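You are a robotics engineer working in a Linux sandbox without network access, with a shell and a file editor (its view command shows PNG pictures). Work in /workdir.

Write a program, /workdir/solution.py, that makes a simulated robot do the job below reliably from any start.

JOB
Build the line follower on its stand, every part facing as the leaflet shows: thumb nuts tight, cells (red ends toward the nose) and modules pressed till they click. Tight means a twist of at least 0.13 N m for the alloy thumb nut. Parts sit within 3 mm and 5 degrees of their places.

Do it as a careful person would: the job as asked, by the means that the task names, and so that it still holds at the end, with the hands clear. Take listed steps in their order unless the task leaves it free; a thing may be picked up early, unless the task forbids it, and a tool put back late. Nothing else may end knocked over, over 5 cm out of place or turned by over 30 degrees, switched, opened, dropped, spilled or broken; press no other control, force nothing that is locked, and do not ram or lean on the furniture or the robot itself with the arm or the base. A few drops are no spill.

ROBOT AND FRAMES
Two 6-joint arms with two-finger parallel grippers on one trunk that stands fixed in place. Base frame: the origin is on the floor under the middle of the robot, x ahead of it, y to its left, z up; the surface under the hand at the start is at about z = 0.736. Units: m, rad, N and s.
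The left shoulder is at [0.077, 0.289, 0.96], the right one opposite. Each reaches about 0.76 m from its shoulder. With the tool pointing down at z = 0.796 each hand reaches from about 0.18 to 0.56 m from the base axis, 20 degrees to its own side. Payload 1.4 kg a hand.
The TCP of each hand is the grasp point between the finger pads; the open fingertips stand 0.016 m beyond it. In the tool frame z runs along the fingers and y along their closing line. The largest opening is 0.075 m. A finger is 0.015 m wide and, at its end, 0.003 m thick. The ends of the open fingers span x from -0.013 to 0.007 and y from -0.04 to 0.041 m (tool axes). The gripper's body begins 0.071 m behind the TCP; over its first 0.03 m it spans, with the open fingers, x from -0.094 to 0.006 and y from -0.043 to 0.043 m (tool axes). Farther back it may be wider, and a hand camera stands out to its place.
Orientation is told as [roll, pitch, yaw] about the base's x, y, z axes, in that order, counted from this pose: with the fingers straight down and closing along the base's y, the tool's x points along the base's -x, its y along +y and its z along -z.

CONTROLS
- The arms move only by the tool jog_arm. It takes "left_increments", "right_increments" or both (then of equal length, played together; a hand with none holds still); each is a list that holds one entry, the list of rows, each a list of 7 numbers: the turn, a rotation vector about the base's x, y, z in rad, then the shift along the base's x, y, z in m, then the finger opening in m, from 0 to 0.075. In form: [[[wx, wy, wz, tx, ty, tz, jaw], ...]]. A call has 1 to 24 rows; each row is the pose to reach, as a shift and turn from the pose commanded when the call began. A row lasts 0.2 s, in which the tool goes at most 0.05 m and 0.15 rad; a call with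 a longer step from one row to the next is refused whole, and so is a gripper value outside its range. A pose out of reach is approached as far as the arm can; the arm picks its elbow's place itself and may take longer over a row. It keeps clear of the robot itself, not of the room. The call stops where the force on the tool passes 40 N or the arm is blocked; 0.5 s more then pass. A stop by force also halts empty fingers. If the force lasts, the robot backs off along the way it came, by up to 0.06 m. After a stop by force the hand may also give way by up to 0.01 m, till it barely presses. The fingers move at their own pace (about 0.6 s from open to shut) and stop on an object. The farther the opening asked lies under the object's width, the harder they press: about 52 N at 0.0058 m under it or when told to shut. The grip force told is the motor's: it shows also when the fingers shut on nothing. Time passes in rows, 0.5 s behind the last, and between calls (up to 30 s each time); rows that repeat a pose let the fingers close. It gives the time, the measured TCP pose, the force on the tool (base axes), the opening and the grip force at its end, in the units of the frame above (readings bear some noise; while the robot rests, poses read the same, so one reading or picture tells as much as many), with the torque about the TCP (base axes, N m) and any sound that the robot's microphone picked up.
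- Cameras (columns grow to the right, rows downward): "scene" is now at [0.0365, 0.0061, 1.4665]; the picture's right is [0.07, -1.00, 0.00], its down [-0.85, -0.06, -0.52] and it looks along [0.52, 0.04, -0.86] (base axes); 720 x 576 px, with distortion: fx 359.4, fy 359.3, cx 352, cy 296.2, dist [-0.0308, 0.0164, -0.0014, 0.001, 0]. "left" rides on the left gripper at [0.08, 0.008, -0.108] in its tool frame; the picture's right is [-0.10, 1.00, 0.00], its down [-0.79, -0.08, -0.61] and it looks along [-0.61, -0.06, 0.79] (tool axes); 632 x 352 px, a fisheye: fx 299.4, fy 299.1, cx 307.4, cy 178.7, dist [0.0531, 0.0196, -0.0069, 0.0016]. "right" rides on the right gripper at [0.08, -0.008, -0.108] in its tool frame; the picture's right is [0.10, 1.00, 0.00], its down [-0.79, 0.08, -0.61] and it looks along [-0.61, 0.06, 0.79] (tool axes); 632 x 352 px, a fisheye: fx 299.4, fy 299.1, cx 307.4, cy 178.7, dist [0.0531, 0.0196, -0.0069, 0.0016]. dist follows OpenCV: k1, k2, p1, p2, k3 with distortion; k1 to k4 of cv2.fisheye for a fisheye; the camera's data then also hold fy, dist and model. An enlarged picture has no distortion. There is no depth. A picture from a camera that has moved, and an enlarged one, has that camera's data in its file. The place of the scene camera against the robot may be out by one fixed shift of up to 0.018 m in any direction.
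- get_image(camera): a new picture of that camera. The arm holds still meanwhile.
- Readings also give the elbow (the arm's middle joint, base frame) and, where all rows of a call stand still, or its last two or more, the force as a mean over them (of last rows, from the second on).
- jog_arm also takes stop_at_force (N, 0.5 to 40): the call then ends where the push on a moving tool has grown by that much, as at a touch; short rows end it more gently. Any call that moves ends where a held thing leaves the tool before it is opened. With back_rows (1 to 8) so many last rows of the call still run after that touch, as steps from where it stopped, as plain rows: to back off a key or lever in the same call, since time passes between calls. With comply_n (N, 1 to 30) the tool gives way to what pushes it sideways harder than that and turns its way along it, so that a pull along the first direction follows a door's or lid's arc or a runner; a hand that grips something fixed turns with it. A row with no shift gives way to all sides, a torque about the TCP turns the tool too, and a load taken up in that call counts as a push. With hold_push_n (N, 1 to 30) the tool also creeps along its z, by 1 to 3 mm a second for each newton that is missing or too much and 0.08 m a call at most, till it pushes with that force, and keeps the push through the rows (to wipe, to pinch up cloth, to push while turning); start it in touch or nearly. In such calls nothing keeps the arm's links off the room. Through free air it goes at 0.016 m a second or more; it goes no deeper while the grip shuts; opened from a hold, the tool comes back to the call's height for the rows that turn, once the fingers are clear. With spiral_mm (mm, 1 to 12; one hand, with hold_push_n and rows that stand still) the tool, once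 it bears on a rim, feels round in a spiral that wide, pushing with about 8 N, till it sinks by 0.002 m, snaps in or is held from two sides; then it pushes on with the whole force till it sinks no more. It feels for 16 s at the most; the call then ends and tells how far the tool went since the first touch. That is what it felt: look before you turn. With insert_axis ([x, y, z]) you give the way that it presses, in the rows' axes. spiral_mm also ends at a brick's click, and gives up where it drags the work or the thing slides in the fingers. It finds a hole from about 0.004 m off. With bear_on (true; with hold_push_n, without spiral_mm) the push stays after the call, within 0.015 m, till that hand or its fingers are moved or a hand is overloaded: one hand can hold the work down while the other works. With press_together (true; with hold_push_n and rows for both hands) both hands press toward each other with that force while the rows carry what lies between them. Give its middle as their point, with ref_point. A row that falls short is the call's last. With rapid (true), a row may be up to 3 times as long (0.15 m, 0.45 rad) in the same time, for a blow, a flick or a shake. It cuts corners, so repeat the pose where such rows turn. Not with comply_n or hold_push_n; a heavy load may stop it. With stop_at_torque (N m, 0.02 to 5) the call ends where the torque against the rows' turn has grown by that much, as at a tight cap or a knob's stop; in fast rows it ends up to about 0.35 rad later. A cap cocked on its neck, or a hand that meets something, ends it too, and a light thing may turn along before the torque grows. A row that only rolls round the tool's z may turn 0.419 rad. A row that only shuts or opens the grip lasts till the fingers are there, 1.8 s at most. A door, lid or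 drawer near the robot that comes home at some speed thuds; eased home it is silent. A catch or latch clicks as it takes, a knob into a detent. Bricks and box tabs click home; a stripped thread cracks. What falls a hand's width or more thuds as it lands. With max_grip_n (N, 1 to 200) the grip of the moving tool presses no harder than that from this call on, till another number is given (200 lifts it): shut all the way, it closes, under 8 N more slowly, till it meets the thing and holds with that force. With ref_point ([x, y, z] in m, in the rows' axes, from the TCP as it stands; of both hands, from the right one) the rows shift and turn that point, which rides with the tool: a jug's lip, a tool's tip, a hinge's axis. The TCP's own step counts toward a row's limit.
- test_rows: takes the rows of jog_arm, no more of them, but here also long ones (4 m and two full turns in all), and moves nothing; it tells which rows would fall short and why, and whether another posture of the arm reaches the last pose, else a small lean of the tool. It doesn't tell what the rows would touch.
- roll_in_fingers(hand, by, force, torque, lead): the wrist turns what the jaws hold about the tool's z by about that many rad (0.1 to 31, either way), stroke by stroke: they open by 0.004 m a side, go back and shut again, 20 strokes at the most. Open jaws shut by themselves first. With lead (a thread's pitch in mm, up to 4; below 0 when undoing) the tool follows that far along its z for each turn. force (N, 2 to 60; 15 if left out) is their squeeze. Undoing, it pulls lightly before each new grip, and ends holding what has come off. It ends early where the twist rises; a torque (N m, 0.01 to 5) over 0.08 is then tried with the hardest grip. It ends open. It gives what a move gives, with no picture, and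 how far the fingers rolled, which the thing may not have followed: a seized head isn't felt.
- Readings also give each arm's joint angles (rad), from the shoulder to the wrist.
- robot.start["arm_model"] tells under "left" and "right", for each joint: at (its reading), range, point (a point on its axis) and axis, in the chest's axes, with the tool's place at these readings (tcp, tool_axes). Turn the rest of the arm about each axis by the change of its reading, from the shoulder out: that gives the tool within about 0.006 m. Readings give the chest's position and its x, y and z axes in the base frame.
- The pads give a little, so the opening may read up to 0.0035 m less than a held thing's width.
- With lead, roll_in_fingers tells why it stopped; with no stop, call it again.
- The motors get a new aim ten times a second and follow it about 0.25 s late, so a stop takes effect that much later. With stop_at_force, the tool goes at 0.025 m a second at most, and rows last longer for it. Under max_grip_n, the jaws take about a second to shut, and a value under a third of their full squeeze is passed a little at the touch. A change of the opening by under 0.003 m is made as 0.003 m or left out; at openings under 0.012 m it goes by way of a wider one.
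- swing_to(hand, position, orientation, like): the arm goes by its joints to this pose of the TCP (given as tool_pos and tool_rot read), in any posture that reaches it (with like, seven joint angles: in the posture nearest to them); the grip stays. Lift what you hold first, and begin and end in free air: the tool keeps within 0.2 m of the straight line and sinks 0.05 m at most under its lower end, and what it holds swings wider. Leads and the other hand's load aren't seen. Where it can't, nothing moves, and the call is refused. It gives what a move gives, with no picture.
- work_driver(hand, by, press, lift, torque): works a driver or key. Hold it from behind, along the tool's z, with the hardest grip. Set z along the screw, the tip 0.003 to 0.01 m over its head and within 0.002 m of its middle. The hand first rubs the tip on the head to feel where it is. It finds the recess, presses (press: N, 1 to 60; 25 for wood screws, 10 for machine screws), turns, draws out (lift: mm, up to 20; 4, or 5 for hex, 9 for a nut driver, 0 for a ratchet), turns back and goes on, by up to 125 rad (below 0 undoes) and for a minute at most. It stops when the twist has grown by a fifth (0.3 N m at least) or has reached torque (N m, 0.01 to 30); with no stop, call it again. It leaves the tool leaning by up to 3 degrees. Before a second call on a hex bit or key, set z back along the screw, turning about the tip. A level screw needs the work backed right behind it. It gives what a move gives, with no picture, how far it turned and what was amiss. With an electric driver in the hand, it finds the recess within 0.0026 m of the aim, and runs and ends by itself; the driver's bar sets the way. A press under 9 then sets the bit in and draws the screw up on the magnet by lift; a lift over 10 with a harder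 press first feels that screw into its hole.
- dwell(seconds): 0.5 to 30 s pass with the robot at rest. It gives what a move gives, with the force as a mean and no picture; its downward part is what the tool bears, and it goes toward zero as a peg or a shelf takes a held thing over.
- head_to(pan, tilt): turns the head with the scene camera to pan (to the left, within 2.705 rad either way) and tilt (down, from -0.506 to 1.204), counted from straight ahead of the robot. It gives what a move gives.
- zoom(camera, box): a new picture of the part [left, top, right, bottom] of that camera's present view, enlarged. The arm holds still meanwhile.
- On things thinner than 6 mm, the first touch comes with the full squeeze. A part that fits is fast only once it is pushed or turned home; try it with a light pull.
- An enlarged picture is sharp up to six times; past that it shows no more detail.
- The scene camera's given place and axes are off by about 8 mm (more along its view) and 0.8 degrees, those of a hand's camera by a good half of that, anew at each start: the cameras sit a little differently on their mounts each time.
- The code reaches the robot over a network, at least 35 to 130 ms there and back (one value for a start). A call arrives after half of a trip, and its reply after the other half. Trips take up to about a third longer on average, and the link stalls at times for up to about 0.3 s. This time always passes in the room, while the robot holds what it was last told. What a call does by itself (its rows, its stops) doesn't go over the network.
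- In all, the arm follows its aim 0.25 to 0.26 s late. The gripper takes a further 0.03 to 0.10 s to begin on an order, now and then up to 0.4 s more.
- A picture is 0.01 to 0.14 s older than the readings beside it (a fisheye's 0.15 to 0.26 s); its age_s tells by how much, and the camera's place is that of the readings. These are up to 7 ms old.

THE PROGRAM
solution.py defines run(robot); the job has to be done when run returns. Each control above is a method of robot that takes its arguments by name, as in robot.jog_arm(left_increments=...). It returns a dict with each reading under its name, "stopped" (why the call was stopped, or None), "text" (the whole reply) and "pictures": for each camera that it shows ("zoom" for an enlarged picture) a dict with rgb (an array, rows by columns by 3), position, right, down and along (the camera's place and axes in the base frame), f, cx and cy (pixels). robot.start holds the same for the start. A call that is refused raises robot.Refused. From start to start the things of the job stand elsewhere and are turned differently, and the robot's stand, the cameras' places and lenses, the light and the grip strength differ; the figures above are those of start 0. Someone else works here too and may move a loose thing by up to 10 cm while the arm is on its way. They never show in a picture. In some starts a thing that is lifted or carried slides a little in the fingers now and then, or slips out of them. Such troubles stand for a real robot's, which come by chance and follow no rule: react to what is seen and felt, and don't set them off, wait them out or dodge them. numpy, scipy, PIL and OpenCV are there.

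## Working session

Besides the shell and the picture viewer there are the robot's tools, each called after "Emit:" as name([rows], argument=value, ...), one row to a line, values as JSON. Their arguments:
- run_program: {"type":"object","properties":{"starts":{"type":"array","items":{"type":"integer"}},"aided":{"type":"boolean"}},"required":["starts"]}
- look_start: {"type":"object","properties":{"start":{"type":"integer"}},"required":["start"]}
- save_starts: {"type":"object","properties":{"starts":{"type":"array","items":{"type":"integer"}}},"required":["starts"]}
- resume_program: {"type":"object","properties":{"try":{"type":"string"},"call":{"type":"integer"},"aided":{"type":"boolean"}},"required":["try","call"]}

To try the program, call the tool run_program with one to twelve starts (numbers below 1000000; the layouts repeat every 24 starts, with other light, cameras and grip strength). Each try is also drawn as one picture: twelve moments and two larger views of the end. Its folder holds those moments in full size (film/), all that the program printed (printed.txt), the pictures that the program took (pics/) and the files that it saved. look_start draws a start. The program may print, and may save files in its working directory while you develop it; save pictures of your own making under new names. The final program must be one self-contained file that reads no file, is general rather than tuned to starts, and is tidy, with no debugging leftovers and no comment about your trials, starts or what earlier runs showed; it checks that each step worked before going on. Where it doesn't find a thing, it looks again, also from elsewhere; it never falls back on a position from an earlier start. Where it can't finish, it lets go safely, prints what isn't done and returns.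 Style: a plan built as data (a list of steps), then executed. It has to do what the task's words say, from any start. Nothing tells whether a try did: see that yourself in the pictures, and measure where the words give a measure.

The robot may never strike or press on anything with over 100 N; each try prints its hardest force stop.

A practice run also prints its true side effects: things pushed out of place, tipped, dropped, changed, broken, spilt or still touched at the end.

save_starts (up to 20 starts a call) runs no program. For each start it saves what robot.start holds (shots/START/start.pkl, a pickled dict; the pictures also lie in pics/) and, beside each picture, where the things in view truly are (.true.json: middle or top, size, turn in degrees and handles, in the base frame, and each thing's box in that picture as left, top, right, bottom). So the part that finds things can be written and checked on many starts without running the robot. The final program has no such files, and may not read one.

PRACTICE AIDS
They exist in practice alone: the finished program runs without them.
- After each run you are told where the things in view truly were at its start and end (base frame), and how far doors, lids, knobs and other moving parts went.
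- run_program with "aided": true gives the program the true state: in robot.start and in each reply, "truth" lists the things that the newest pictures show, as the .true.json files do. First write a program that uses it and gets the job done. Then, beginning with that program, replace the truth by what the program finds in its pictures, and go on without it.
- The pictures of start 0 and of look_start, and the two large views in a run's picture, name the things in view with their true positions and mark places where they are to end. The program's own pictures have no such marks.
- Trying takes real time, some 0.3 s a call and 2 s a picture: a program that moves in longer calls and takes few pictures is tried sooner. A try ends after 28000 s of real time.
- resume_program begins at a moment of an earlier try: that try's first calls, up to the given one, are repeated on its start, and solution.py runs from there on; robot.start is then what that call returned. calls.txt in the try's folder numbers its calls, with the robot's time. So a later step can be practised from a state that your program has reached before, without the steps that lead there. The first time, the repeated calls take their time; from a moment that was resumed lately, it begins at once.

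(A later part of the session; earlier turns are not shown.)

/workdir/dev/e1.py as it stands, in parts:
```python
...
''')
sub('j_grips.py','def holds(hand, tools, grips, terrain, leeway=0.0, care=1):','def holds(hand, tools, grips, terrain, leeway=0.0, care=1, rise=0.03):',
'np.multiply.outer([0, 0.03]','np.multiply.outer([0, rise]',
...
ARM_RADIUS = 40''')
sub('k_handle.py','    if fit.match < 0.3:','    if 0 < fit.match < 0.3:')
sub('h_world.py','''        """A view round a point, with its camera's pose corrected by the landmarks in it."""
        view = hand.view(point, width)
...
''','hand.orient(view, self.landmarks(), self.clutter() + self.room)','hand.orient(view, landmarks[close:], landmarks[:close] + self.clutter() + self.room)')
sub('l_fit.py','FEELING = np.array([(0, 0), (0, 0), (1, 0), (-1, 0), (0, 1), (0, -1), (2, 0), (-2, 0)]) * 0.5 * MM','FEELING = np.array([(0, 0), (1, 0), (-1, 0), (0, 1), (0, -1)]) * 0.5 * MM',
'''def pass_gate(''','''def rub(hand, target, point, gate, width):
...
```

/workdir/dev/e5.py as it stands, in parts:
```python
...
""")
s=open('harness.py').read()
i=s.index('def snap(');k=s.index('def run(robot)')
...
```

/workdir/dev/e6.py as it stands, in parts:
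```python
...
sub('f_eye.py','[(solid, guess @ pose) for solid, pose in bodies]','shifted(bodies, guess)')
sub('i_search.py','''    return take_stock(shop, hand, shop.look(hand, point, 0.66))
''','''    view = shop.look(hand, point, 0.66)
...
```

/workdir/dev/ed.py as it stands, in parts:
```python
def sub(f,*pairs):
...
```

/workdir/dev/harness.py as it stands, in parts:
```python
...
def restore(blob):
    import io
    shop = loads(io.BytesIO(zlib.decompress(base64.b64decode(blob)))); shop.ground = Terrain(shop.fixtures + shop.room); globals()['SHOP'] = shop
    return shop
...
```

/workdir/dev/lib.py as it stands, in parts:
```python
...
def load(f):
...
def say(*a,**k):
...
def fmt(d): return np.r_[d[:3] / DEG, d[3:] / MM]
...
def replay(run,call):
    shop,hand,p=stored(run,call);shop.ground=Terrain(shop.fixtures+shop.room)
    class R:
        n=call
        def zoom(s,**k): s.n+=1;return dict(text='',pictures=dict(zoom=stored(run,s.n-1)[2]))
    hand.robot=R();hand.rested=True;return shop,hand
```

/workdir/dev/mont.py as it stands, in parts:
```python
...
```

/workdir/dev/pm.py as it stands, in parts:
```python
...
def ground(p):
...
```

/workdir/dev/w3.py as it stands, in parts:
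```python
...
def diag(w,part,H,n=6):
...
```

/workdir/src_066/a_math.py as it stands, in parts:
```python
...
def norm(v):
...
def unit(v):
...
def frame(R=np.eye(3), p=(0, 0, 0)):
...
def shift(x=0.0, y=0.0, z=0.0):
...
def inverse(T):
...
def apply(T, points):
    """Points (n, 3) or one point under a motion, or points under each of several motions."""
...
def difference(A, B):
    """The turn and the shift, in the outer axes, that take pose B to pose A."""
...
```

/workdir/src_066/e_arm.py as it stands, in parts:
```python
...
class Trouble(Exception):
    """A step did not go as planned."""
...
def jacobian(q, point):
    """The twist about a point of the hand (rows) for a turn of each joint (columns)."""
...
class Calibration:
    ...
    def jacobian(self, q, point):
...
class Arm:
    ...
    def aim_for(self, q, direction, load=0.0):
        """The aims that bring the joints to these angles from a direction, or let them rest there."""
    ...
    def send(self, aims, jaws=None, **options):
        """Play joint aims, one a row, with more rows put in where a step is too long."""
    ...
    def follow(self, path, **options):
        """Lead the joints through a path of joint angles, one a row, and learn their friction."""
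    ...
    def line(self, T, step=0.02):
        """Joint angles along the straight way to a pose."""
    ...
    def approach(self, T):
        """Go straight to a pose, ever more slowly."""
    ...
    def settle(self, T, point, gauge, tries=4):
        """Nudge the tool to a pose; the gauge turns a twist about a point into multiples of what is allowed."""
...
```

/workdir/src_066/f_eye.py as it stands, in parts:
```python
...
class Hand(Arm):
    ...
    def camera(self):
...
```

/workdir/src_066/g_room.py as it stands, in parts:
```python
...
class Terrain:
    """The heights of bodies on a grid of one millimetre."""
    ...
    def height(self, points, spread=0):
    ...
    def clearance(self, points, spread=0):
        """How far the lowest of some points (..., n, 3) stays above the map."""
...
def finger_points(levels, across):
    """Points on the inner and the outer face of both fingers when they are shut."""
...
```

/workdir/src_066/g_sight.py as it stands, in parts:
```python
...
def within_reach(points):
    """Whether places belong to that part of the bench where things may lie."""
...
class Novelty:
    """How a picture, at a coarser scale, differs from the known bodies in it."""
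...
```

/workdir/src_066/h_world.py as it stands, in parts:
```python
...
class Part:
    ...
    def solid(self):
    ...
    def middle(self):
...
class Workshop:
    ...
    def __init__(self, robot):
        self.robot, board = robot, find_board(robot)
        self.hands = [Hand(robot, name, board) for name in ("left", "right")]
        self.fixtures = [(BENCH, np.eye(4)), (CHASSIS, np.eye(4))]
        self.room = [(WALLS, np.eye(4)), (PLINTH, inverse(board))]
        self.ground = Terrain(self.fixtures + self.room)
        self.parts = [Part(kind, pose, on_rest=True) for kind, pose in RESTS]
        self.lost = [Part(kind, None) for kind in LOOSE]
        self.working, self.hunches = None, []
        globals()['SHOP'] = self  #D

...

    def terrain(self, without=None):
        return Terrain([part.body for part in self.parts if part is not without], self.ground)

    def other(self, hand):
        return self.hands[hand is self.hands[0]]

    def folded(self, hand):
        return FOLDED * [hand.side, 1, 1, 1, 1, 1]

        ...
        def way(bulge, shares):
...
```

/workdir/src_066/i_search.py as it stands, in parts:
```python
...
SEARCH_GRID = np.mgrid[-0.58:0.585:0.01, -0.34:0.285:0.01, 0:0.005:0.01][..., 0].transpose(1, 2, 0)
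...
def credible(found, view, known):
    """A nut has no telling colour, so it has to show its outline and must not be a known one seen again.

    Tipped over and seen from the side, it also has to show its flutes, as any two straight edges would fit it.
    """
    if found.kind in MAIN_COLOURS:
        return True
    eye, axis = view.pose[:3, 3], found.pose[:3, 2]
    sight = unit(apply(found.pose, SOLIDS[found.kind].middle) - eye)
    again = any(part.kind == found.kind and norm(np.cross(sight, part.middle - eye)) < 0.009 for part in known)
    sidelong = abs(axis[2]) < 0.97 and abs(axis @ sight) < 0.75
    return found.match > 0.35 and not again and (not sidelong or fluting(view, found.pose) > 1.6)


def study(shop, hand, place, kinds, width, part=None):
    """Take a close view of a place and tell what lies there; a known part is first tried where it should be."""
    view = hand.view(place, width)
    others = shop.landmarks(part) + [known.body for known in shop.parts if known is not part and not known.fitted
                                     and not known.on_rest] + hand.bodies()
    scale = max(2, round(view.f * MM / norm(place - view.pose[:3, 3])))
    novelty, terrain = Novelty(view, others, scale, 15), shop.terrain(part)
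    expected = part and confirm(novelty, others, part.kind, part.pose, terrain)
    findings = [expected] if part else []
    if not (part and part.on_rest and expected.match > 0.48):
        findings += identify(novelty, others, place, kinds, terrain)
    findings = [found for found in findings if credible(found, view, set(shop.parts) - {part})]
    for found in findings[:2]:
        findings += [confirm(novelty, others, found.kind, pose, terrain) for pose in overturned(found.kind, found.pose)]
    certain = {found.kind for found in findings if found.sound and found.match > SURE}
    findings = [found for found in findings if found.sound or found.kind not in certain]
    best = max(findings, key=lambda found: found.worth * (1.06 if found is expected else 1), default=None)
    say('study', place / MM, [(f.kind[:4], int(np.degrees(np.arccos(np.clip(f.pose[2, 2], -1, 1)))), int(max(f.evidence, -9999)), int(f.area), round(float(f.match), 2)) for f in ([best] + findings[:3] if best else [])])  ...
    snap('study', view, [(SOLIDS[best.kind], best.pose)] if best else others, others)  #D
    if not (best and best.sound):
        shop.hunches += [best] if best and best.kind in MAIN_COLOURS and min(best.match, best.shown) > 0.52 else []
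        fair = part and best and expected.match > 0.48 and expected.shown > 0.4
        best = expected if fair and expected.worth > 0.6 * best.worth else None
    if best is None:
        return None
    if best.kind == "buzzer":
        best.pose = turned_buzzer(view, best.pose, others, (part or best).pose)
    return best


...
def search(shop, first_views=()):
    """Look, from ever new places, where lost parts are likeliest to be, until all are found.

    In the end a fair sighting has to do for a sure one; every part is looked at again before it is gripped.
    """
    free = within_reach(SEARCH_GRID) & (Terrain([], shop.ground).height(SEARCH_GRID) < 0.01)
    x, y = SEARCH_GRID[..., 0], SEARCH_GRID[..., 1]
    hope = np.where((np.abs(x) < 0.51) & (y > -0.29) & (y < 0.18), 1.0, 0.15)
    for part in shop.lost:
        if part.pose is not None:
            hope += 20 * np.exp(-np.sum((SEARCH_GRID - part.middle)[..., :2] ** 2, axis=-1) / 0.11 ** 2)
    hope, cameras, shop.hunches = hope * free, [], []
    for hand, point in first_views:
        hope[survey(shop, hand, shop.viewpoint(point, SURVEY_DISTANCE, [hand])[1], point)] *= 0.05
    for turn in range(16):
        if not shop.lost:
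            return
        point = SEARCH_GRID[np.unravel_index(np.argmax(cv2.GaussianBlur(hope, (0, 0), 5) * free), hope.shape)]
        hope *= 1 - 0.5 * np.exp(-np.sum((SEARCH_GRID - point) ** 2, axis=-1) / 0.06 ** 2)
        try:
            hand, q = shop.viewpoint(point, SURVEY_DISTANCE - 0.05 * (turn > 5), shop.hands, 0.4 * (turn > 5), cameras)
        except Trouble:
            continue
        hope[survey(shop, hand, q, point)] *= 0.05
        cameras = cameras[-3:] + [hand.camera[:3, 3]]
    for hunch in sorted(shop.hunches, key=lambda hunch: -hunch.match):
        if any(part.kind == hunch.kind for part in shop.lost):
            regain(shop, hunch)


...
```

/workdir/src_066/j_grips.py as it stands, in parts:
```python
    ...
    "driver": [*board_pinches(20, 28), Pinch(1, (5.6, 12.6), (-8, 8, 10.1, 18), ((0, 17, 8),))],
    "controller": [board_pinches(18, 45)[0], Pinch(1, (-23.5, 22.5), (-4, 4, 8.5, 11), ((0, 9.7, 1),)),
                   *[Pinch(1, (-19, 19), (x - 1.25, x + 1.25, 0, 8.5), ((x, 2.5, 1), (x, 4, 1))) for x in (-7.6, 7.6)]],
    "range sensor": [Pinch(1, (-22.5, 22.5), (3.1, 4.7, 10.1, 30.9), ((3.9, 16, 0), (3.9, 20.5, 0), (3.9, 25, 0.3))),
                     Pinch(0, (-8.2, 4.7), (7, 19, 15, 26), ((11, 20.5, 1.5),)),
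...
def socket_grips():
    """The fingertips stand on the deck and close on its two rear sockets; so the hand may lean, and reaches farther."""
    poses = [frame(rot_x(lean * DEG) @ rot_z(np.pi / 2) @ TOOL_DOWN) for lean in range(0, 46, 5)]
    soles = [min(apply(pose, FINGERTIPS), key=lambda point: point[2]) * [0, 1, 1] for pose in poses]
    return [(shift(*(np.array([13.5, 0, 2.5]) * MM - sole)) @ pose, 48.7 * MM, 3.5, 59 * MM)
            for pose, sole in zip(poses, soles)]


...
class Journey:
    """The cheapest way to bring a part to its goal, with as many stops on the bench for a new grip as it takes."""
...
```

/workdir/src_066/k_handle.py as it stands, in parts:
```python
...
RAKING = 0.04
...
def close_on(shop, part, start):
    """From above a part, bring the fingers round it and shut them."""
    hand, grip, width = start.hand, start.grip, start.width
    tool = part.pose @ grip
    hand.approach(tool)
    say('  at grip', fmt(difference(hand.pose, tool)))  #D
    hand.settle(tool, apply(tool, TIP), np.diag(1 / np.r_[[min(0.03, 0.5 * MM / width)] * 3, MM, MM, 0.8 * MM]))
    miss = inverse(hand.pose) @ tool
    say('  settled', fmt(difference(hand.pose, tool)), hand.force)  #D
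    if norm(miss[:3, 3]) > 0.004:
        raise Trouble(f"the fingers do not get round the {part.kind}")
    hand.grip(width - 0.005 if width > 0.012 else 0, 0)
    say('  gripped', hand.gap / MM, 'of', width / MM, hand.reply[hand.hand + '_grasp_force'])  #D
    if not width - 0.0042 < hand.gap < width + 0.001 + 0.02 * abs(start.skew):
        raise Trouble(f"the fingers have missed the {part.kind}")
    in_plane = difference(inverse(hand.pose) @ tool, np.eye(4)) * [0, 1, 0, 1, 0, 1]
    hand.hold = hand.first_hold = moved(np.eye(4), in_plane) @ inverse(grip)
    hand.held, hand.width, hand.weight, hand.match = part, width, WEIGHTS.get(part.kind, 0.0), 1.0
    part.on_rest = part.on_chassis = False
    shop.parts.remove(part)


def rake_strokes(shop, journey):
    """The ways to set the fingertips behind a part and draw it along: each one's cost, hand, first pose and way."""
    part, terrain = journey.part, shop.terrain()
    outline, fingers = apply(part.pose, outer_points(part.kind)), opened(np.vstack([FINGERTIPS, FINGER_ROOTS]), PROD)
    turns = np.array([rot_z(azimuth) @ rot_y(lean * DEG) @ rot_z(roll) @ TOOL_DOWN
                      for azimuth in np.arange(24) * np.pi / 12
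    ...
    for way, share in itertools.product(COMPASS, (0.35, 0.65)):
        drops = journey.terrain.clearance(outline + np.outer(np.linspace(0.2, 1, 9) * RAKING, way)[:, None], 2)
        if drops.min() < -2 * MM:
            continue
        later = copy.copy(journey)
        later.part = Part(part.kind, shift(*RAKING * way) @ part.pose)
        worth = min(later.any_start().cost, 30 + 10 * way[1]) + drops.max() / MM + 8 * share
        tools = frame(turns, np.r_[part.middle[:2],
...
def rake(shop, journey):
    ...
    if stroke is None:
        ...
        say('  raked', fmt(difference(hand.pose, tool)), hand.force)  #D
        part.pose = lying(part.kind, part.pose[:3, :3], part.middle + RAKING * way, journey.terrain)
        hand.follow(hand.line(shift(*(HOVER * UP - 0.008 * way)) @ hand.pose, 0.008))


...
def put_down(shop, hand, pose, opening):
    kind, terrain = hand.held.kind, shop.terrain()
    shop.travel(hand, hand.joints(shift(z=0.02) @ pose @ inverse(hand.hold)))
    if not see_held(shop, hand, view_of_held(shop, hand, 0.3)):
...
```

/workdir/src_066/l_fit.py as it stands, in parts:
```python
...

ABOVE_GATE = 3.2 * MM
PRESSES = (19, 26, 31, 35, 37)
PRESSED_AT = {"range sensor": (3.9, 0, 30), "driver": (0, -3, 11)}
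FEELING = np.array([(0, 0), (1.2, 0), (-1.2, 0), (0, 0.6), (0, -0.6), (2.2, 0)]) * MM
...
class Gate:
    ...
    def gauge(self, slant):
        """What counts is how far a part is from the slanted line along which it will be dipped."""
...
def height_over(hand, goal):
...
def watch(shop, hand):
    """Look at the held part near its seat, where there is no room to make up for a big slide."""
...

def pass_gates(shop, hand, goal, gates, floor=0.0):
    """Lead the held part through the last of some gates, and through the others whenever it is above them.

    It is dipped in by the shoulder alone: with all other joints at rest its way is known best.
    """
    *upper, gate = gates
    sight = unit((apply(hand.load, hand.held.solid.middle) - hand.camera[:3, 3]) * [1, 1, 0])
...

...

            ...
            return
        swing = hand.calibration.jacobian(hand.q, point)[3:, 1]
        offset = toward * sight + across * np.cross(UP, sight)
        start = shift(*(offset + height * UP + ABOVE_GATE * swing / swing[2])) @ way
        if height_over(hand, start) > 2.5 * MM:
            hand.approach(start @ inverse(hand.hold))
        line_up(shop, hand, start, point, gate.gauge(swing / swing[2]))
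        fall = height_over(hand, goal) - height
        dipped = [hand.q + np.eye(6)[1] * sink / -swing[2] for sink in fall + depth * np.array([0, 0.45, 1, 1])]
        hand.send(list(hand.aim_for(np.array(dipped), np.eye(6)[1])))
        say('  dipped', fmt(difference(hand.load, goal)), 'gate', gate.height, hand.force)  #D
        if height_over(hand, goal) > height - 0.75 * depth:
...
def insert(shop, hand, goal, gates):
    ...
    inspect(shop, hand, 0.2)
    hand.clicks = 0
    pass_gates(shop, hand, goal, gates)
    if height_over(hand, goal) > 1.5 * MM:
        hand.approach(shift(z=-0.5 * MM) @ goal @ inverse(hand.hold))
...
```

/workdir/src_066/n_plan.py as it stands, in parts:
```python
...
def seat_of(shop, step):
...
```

```bash
cd /workdir/dev; cat > h5.py <<'E'
from lib import *
pts=finger_points(np.arange(16,0,-.1),2)
for lean in range(-40,51,5):
    R=rot_x(lean*DEG)@rot_z(np.pi/2)@TOOL_DOWN
    x,z=np.mgrid[-30:7:.1,0:16.01:.1].reshape(2,-1);S=np.array(FINGER[::-1]);ok=(x>np.interp(z,S[:,0],S[:,1]))&(x<np.interp(z,S[:,0],S[:,2]))
    P=np.c_[x,0*x,z][ok]@R.T;low=P[:,2].min();m=(P[:,2]<low+2.5);pad=m&(z[ok]<14.7)
    print(lean,'area',m.sum()*.01,'pad',pad.sum()*.01,'len',np.ptp(P[pad,1]), 'cam z',(R@[80,0,-108])[2])
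E
python h5.py
```

```text
-40 area 25.48 pad 20.06 len 15.761292619573684 cam z 134.15580863177277
-35 area 19.28 pad 13.370000000000001 len 11.346360848169425 cam z 134.35453569129479
-30 area 16.63 pad 10.07 len 9.004998149518622 cam z 133.53074360871938
-25 area 15.73 pad 8.22 len 8.05294893528592 cam z 131.69070193921414
-20 area 16.05 pad 7.13 len 7.655039242305278 cam z 128.8484145109316
-15 area 17.51 pad 6.74 len 7.955266952630867 cam z 125.02551284742104
-10 area 20.03 pad 7.24 len 9.535029962581842 cam z 120.2510915386729
-5 area 23.91 pad 10.14 len 13.263072480382995 cam z 114.56148681372117
0 area 27.68 pad 13.91 len 13.0 cam z 108.0
5 area 24.93 pad 11.16 len 12.439969999085301 cam z 100.61656797409587
10 area 22.21 pad 8.790000000000001 len 9.749356330950981 cam z 92.46738311196404
15 area 20.16 pad 8.3 len 7.858674370001962 cam z 83.61446563101772
20 area 18.54 pad 8.47 len 7.022819641168601 cam z 74.12519157882461
25 area 16.0 pad 7.91 len 6.174131087931061 cam z 64.07178006070224
30 area 13.57 pad 7.11 len 5.5069219381653065 cam z 53.53074360871939
35 area 11.9 pad 6.6000000000000005 len 5.103810251431799 cam z 42.58230587512743
40 area 10.74 pad 6.3100000000000005 len 4.827006029568494 cam z 31.309791081926484
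45 area 10.07 pad 6.3 len 4.808326112068523 cam z 19.79898987322334
50 area 9.59 pad 6.37 len 4.8270060295684925 cam z 8.137506396628012
```

```bash
cd /workdir/dev; cat > p17.py <<'E'
from ed import *
sub('h_world.py',
'''        self.ground = Terrain(self.fixtures + self.room)
''','''        self.bench = Terrain(self.fixtures)
        self.ground = Terrain(self.room, self.bench)
''',
'''    def terrain(self, without=None):
        return Terrain([part.body for part in self.parts if part is not without], self.ground)
''','''    def terrain(self, without=None):
        """What a hand has to keep clear of."""
        return Terrain([part.body for part in self.parts if part is not without], self.ground)

    def support(self, without=None):
        """What a part can lie on: the same, less the margins along the walls and the plinth."""
        return Terrain([part.body for part in self.parts if part is not without], self.bench)
''')
sub('i_search.py',
'''Novelty(view, others, scale, 15), shop.terrain(part)''','''Novelty(view, others, scale, 15), shop.support(part)''',
'''        fair = part and best and expected.match > 0.48 and expected.shown > 0.4
        best = expected if fair and expected.worth > 0.6 * best.worth else None
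''','''        fair = part and best and expected.match > (0.38 if part.kind in MAIN_COLOURS else 0.48) and expected.shown > 0.4
        best = expected if fair and (expected.worth > 0.6 * best.worth or expected.match > 1.5 * best.match) else None
''',
'''    Tipped over and seen from the side, it also has to show its flutes, as any two straight edges would fit it.
    """
    if found.kind in MAIN_COLOURS:
        return True
''','''    Tipped over and seen from the side, it also has to show its flutes, as any two straight edges would fit it.
    The deck is not believed to be overturned, as its plain underside fits a picture of its top just as well.
    """
    if found.kind in MAIN_COLOURS:
        return found.kind != "deck" or found.pose[2, 2] > 0
''',
'''(Terrain([], shop.ground).height(SEARCH_GRID) < 0.01)''','''(shop.ground.height(SEARCH_GRID) < 0.01)''')
sub('j_grips.py',
'''    poses = [frame(rot_x(lean * DEG) @ rot_z(np.pi / 2) @ TOOL_DOWN) for lean in range(0, 46, 5)]
    soles = [min(apply(pose, FINGERTIPS), key=lambda point: point[2]) * [0, 1, 1] for pose in poses]
    return [(shift(*(np.array([13.5, 0, 2.5]) * MM - sole)) @ pose, 48.7 * MM, 3.5, 59 * MM)
            for pose, sole in zip(poses, soles)]
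''','''    for side, lean in itertools.product(SIDES, range(-35, 46, 5)):
        pose = frame(rot_x(side * lean * DEG) @ rot_z(side * np.pi / 2) @ TOOL_DOWN)
        sole = min(apply(pose, FINGERTIPS), key=lambda point: point[2]) * [0, 1, 1]
        yield shift(*(np.array([13.5, 0, 2.5]) * MM - sole)) @ pose, 48.7 * MM, 3.5 + (min(side, lean) < 0), 59 * MM
''')
sub('k_handle.py',
'''    """From above a part, bring the fingers round it and shut them."""
    hand, grip, width = start.hand, start.grip, start.width
    tool = part.pose @ grip
''','''    """From above a part, bring the fingers round it and shut them.

    Fingers that will not go quite low enough have met the bench, and are in truth no higher than they should be.
    """
    hand, grip, width = start.hand, start.grip, start.width
    tool, friction = part.pose @ grip, hand.friction.values
''',
'''MM, MM, 0.8 * MM]))
    miss = inverse(hand.pose) @ tool
''','''MM, MM, 0.8 * MM]), 6)
    miss = difference(hand.pose, tool)[3:]
''',
'''    if norm(miss[:3, 3]) > 0.004:
        raise Trouble(f"the fingers do not get round the {part.kind}")
''','''    if norm(miss) > 0.004:
        raise Trouble(f"the fingers do not get round the {part.kind}")
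    if miss[2] > 1.5 * MM:
        tool, hand.friction.values = shift(z=miss[2] - 0.5 * MM) @ tool, friction
''',
'''    part, terrain = journey.part, shop.terrain()
''','''    part, terrain, support = journey.part, shop.terrain(), shop.support(journey.part)
    homeward = unit(np.array([np.clip(part.middle[0], -0.3, 0.3), -0.15, 0.01]) - part.middle)
''',
'''        drops = journey.terrain.clearance(outline + np.outer(np.linspace(0.2, 1, 9) * RAKING, way)[:, None], 2)
        if drops.min() < -2 * MM:
''','''        drops = support.clearance(outline + np.outer(np.linspace(0.2, 1, 9) * RAKING, way)[:, None], 2)
        if drops.min() < -2 * MM or not (within_reach(part.middle + RAKING * way) or way @ homeward > 0):
''',
'''30 + 10 * way[1])''','''30 - 10 * way @ homeward)''',
'''part.middle + RAKING * way, journey.terrain)''','''part.middle + RAKING * way, shop.support(part))''',
'''    kind, terrain = hand.held.kind, shop.terrain()
''','''    kind, terrain = hand.held.kind, shop.support()
''')
sub('l_fit.py',
'''def pass_gates(shop, hand, goal, gates, floor=0.0):
    """Lead the held part through the last of some gates, and through the others whenever it is above them.

    It is dipped in by the shoulder alone: with all other joints at rest its way is known best.
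    """
''','''def dip(hand, point, fall, depth):
    """Lower a point by a fall and slowly on by a depth, with the shoulder alone: so its way is known best."""
    turns = (fall + depth * np.array([0, 0.45, 1, 1])) / -hand.calibration.jacobian(hand.q, point)[5, 1]
    hand.send(list(hand.aim_for(hand.q + np.outer(turns, SHOULDER), SHOULDER)))


def dipping_line(hand, point):
    """How a point moves when the shoulder alone lifts it by one unit."""
    swing = hand.calibration.jacobian(hand.q, point)[3:, 1]
    return swing / swing[2]


def touch_stud(shop, hand, top):
    """Set a nut on top of its stud, a little aside: that tells how far it is from the camera, as no picture does."""
    for side in SIDES * 2:
        rest = shift(*side * 4 * MM * unit(hand.pose[:3, 1] * [1, 1, 0])) @ top
        start = shift(*6 * MM * dipping_line(hand, rest[:3, 3])) @ rest @ inverse(hand.hold)
        hand.approach(start)
        hand.settle(start, rest[:3, 3], np.diag(1 / np.r_[0.05, 0.05, 0.1, 1.5 * MM, 1.5 * MM, 3 * MM]))
        dip(hand, rest[:3, 3], height_over(hand, top), 9 * MM)
        watch(shop, hand)
        sight = hand.load[:3, 3] - hand.camera[:3, 3]
        felt = shift(*-height_over(hand, top) * sight / sight[2]) @ hand.load
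        touched = 2 * MM < norm((felt - top)[:2, 3]) < 6.5 * MM
        say('  touched', touched, fmt(difference(hand.load, top)), fmt(difference(felt, top))[3:], hand.force)  #D
        if touched:
            hand.hold = hand.first_hold = inverse(hand.pose) @ felt
            return
        hand.follow(hand.line(shift(z=8 * MM - height_over(hand, top)) @ hand.pose, 0.002))
    raise Trouble("the thumb nut does not meet its stud")


def pass_gates(shop, hand, goal, gates, floor=0.0):
    """Lead the held part through the last of some gates, and through the others whenever it is above them."""
''',
'''        swing = hand.calibration.jacobian(hand.q, point)[3:, 1]
        offset = toward * sight + across * np.cross(UP, sight)
        start = shift(*(offset + height * UP + ABOVE_GATE * swing / swing[2])) @ way
''','''        slant, offset = dipping_line(hand, point), toward * sight + across * np.cross(UP, sight)
        start = shift(*(offset + height * UP + ABOVE_GATE * slant)) @ way
''',
'''gate.gauge(swing / swing[2]))
        fall = height_over(hand, goal) - height
        dipped = [hand.q + np.eye(6)[1] * sink / -swing[2] for sink in fall + depth * np.array([0, 0.45, 1, 1])]
        hand.send(list(hand.aim_for(np.array(dipped), np.eye(6)[1])))
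''','''gate.gauge(slant))
        dip(hand, point, height_over(hand, goal) - height, depth)
''',
'''ABOVE_GATE = 3.2 * MM
''','''ABOVE_GATE = 3.2 * MM
SHOULDER = np.eye(6)[1]
''',
'''    hand.clicks = 0
    pass_gates(shop, hand, goal, gates)
''','''    if hand.held.thread:
        touch_stud(shop, hand, shift(z=gates[0].height * MM) @ goal)
    hand.clicks = 0
    pass_gates(shop, hand, goal, gates)
''')
sub('harness.py','shop.ground = Terrain(shop.fixtures + shop.room);','shop.bench = Terrain(shop.fixtures); shop.ground = Terrain(shop.room, shop.bench);')
sub('./lib.py','shop.ground=Terrain(shop.fixtures+shop.room)','shop.bench=Terrain(shop.fixtures);shop.ground=Terrain(shop.room,shop.bench)')
E
python p17.py; cat > h3.py <<'E'
import os;os.environ['SAY']='1'
from lib import *
shop,hand=replay('066_start12',320)
part=[p for p in shop.parts if p.kind=='deck'][0]
J=Journey(shop,part,seat_of(shop,DECK));t=time.time();J.start();print(time.time()-t)
for s in sorted(rake_strokes(shop,J),key=lambda s:s[0])[:3]: print(s[0],s[1].hand,s[3])
for run,call,kind in (('066_start13',688,'controller'),('066_start13',701,'controller'),('066_start8',709,'controller'),('066_start8',719,'controller'),('066_start14',548,'range sensor'),('066_start12',287,'deck')):
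    shop,hand=replay(run,call);part=[p for p in shop.parts if p.kind==kind][0]
    f=study(shop,hand,part.middle,[kind],.11,part);print(run,call,f and (f.match,apply(f.pose,part.solid.middle)))
E
python h3.py
```

```text
start deck 12.973654662865714 left width 48.7 59.0 skew 0.0 along [ 0.295 -0.299 -0.908] tip [13.5   -4.078  4.402] 73
2.3206121921539307
2.398748448793009 left [-0.707  0.707  0.   ]
2.542152168440534 left [ 1. -0.  0.]
2.5421522813354276 left [-1. -0.  0.]
study [588.414  38.927   1.026] [('cont', 178, 319, 460, 0.39), ('cont', 178, 319, 460, 0.39), ('cont', 177, 320, 470, 0.35), ('cont', 177, 253, 386, 0.22)]
066_start13 688 (np.float64(0.3885488565831639), array([ 0.593,  0.039, -0.005]))
study [588.225  38.269   5.401] [('cont', 177, 411, 463, 0.35), ('cont', 178, 411, 453, 0.31), ('cont', 177, 411, 463, 0.35), ('cont', 177, 317, 414, 0.35)]
066_start13 701 None
study [ 172.104 -190.882   -5.923] [('cont', 89, 119, 472, 0.2), ('cont', 177, 53, 825, 0.43), ('cont', 89, 119, 472, 0.2), ('cont', 89, 107, 472, 0.23)]
066_start8 709 (np.float64(0.43423132066116626), array([ 0.171, -0.188, -0.006]))
study [ 171.599 -188.192   -5.872] [('cont', 177, 798, 832, 0.41), ('cont', 177, 798, 832, 0.41), ('cont', 177, 801, 829, 0.41), ('cont', 177, 773, 828, 0.33)]
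066_start8 719 (np.float64(0.40794883975575286), array([ 0.171, -0.189, -0.006]))
study [  21.02  -221.312   -3.9  ] [('rang', 168, 1018, 1138, 0.06), ('rang', 90, 126, 808, 0.63), ('rang', 168, 1018, 1138, 0.06), ('rang', 168, 1028, 1133, 0.05)]
066_start14 548 (np.float64(0.6256439149865639), array([ 0.022, -0.219, -0.004]))
study [ -92.439 -216.72    -7.49 ] [('deck', 0, 5546, 3524, 0.46), ('deck', 0, -5916, 7434, 0.03), ('deck', 0, 5546, 3524, 0.46), ('deck', 0, 5550, 3429, 0.44)]
066_start12 287 None
```

```bash
cd /workdir; ls; ls dev dev/src; cat dev/z2.py dev/z3.py; cat dev/build.py; wc -l dev/src/*
```

```text
dev
final_053.py
final_061.py
final_064.py
pics
runs
shots
solution.py
src_066
start0
dev:
B
C
K
L
M
T
V
a.out
an4.py
an5.py
an6.py
b.out
b1.py
b2.py
ba.py
build.py
bycall.py
bycrop.py
cal9.pkl
crops.py
d_patch.py
e1.py
e2.py
e3.py
e4.py
e5.py
e6.py
e7.py
ed.py
f1.py
f10.py
f11.py
f2.py
f3.py
f4.py
f5.py
f6.py
f7.py
f8.py
f9.py
flex.py
fr1.py
g1.py
g10.py
g2.py
g3.py
g4.py
g5.py
g6.py
g7.py
g8.py
g9.py
grip7.pkl
grip7b.pkl
h1.py
h2.py
h3.py
h4.py
h5.py
harness.py
jl.py
k1.py
k2.py
k3.py
k4.py
k5.py
k6.py
kin0.py
lags.py
lib.py
m1.py
m2.py
m3.py
mk_replay.py
mont.py
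o1.txt
o2.txt
ortho0.py
ortho1.py
p1.py
p17.py
par.json
pk.py
pm.py
poses9.pkl
poses9b.pkl
poses9w.pkl
r1.py
sheet.py
src
sv.py
t1.py
t2.py
t3.py
t4.py
t5.py
t6.py
t7.pkl
t7.py
t8.py
t9.py
tidy.py
truth.py
u1.py
u2.py
u3.py
u4.py
u5.py
u6.out
u6.py
u7.py
u8.py
u9.py
v1.py
v2.py
v3.py
v4.py
v5.py
v6.py
w0.py
w1.py
w10.py
w11.py
w12.py
w13.py
w14.py
w15.py
w16.py
w17.py
w2.py
w3.py
w4.py
w5.py
w6.py
w7.py
w8.py
w9.py
wrap.py
x1.py
x2.py
x3.py
x4.py
x_base.py
y0.py
y1.py
y2.py
y3.py
y4.py
y5.py
y6.py
z1.py
z2.py
z3.py
z4.py
z5.py
z6.py
z7.py
z8.py
z9.py

dev/src:
a_math.py
b_solid.py
c_kit.py
d_vision.py
e_arm.py
f_eye.py
g_room.py
g_sight.py
h_world.py
i_search.py
j_grips.py
k_handle.py
l_fit.py
m_nut.py
n_plan.py
def truth_report(shop, true, kinds=None):
    o = []
    for t in REC.truth:
        k = KINDS.get(t['name'], 'other')
        c = apply(inverse(true), np.array(t['centre'])) / MM
        if (kinds is None or k in kinds) and abs(c[0]) < 150 and abs(c[1]) < 80: o.append(f"{k[:5]} {np.round(c, 1)} y{t['yaw'] - np.degrees(np.arctan2(true[1, 0], true[0, 0])):.0f} t{t.get('tilt')}")
    say('TRUTH', *o)
def do_steps(shop, steps, tries=4):
    globals()['TRIES'] = tries
    fails = 0
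    for i in steps:
        step = PLAN[i]; t0 = REC.t; c0 = REC.calls
        say('=== STEP', i, step.name)
        if attempt(shop, partial(carry_out, step=step)):
            print('FAILED at step', i); fails += 1
            if i in (0, 1, 2, 6) or fails > 2 or attempt(shop, recover): break
        if getattr(shop, 'true', None) is not None: truth_report(shop, shop.true, [step.kind, 'chassis'])
        say('done', i, round(REC.t - t0), 's', REC.calls - c0, 'calls')
        checkpoint(f'after{i}', shop)
    attempt(shop, stand_clear)
def begin(robot):
    globals()['TRIES'] = 3
    if BLOB:
        shop = restore(BLOB)
        have = [p.kind for p in shop.parts + shop.lost + [h.held for h in shop.hands if h.held]]
        shop.lost += [Part(k, None) for k in set(LOOSE) for _ in range(LOOSE.count(k) - have.count(k))]
        if any(h.held for h in shop.hands): recover(shop)
        search(shop)
        return shop
    true = true_board(robot.start['truth']) if any(t['name'] == 'clamp bar' for t in robot.start.get('truth', [])) and any(t['name'] == 'upper deck' for t in robot.start['truth']) else None
    shop = Workshop(robot); shop.true = true
    assert not (attempt(shop, learn_mounts) or attempt(shop, find_parts))
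    say('PARTS', *[f'{p.kind[:4]} {np.round(p.middle / MM)}' for p in shop.parts[4:]], 'LOST', *[p.kind for p in shop.lost])
    checkpoint('ready', shop)
    attempt(shop, bring_forward)
    checkpoint('cleared', shop)
    return shop
def experiment(robot):
    shop = begin(robot)
    do_steps(shop, [i for i, step in enumerate(PLAN) if not fitted_in(shop, step)])
import sys,glob,base64,zlib,os,re
s='\n\n'.join(open(f).read().rstrip()+'\n' for f in sorted(glob.glob('/workdir/dev/src/*.py')))
args=sys.argv[1:]
if args:
    s=s.replace('\ndef run(robot):','\ndef real_run(robot):')
    s+=open('/workdir/dev/harness.py').read();first=0;blob=None
    for a in args:
        if a.endswith('.pkl'):
            first=int(re.search(r'cp_(\d+)_',a).group(1));blob=base64.b64encode(zlib.compress(open(a,'rb').read())).decode();print('resume',a.split('/')[-2],first)
        else: s+='\n'+open('/workdir/dev/'+a).read()
    s+=f'\nFIRST_CALL={first}\nBLOB={blob!r}\n'
if not args: s=''.join(l for l in s.splitlines(True) if not l.rstrip().endswith('#D'))
open('/workdir/solution.py','w').write(s);compile(s,'solution.py','exec')
   126 dev/src/a_math.py
    80 dev/src/b_solid.py
   213 dev/src/c_kit.py
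   280 dev/src/d_vision.py
   367 dev/src/e_arm.py
   190 dev/src/f_eye.py
   119 dev/src/g_room.py
   302 dev/src/g_sight.py
   185 dev/src/h_world.py
   186 dev/src/i_search.py
   280 dev/src/j_grips.py
   200 dev/src/k_handle.py
   236 dev/src/l_fit.py
   120 dev/src/m_nut.py
   219 dev/src/n_plan.py
  3103 total
```

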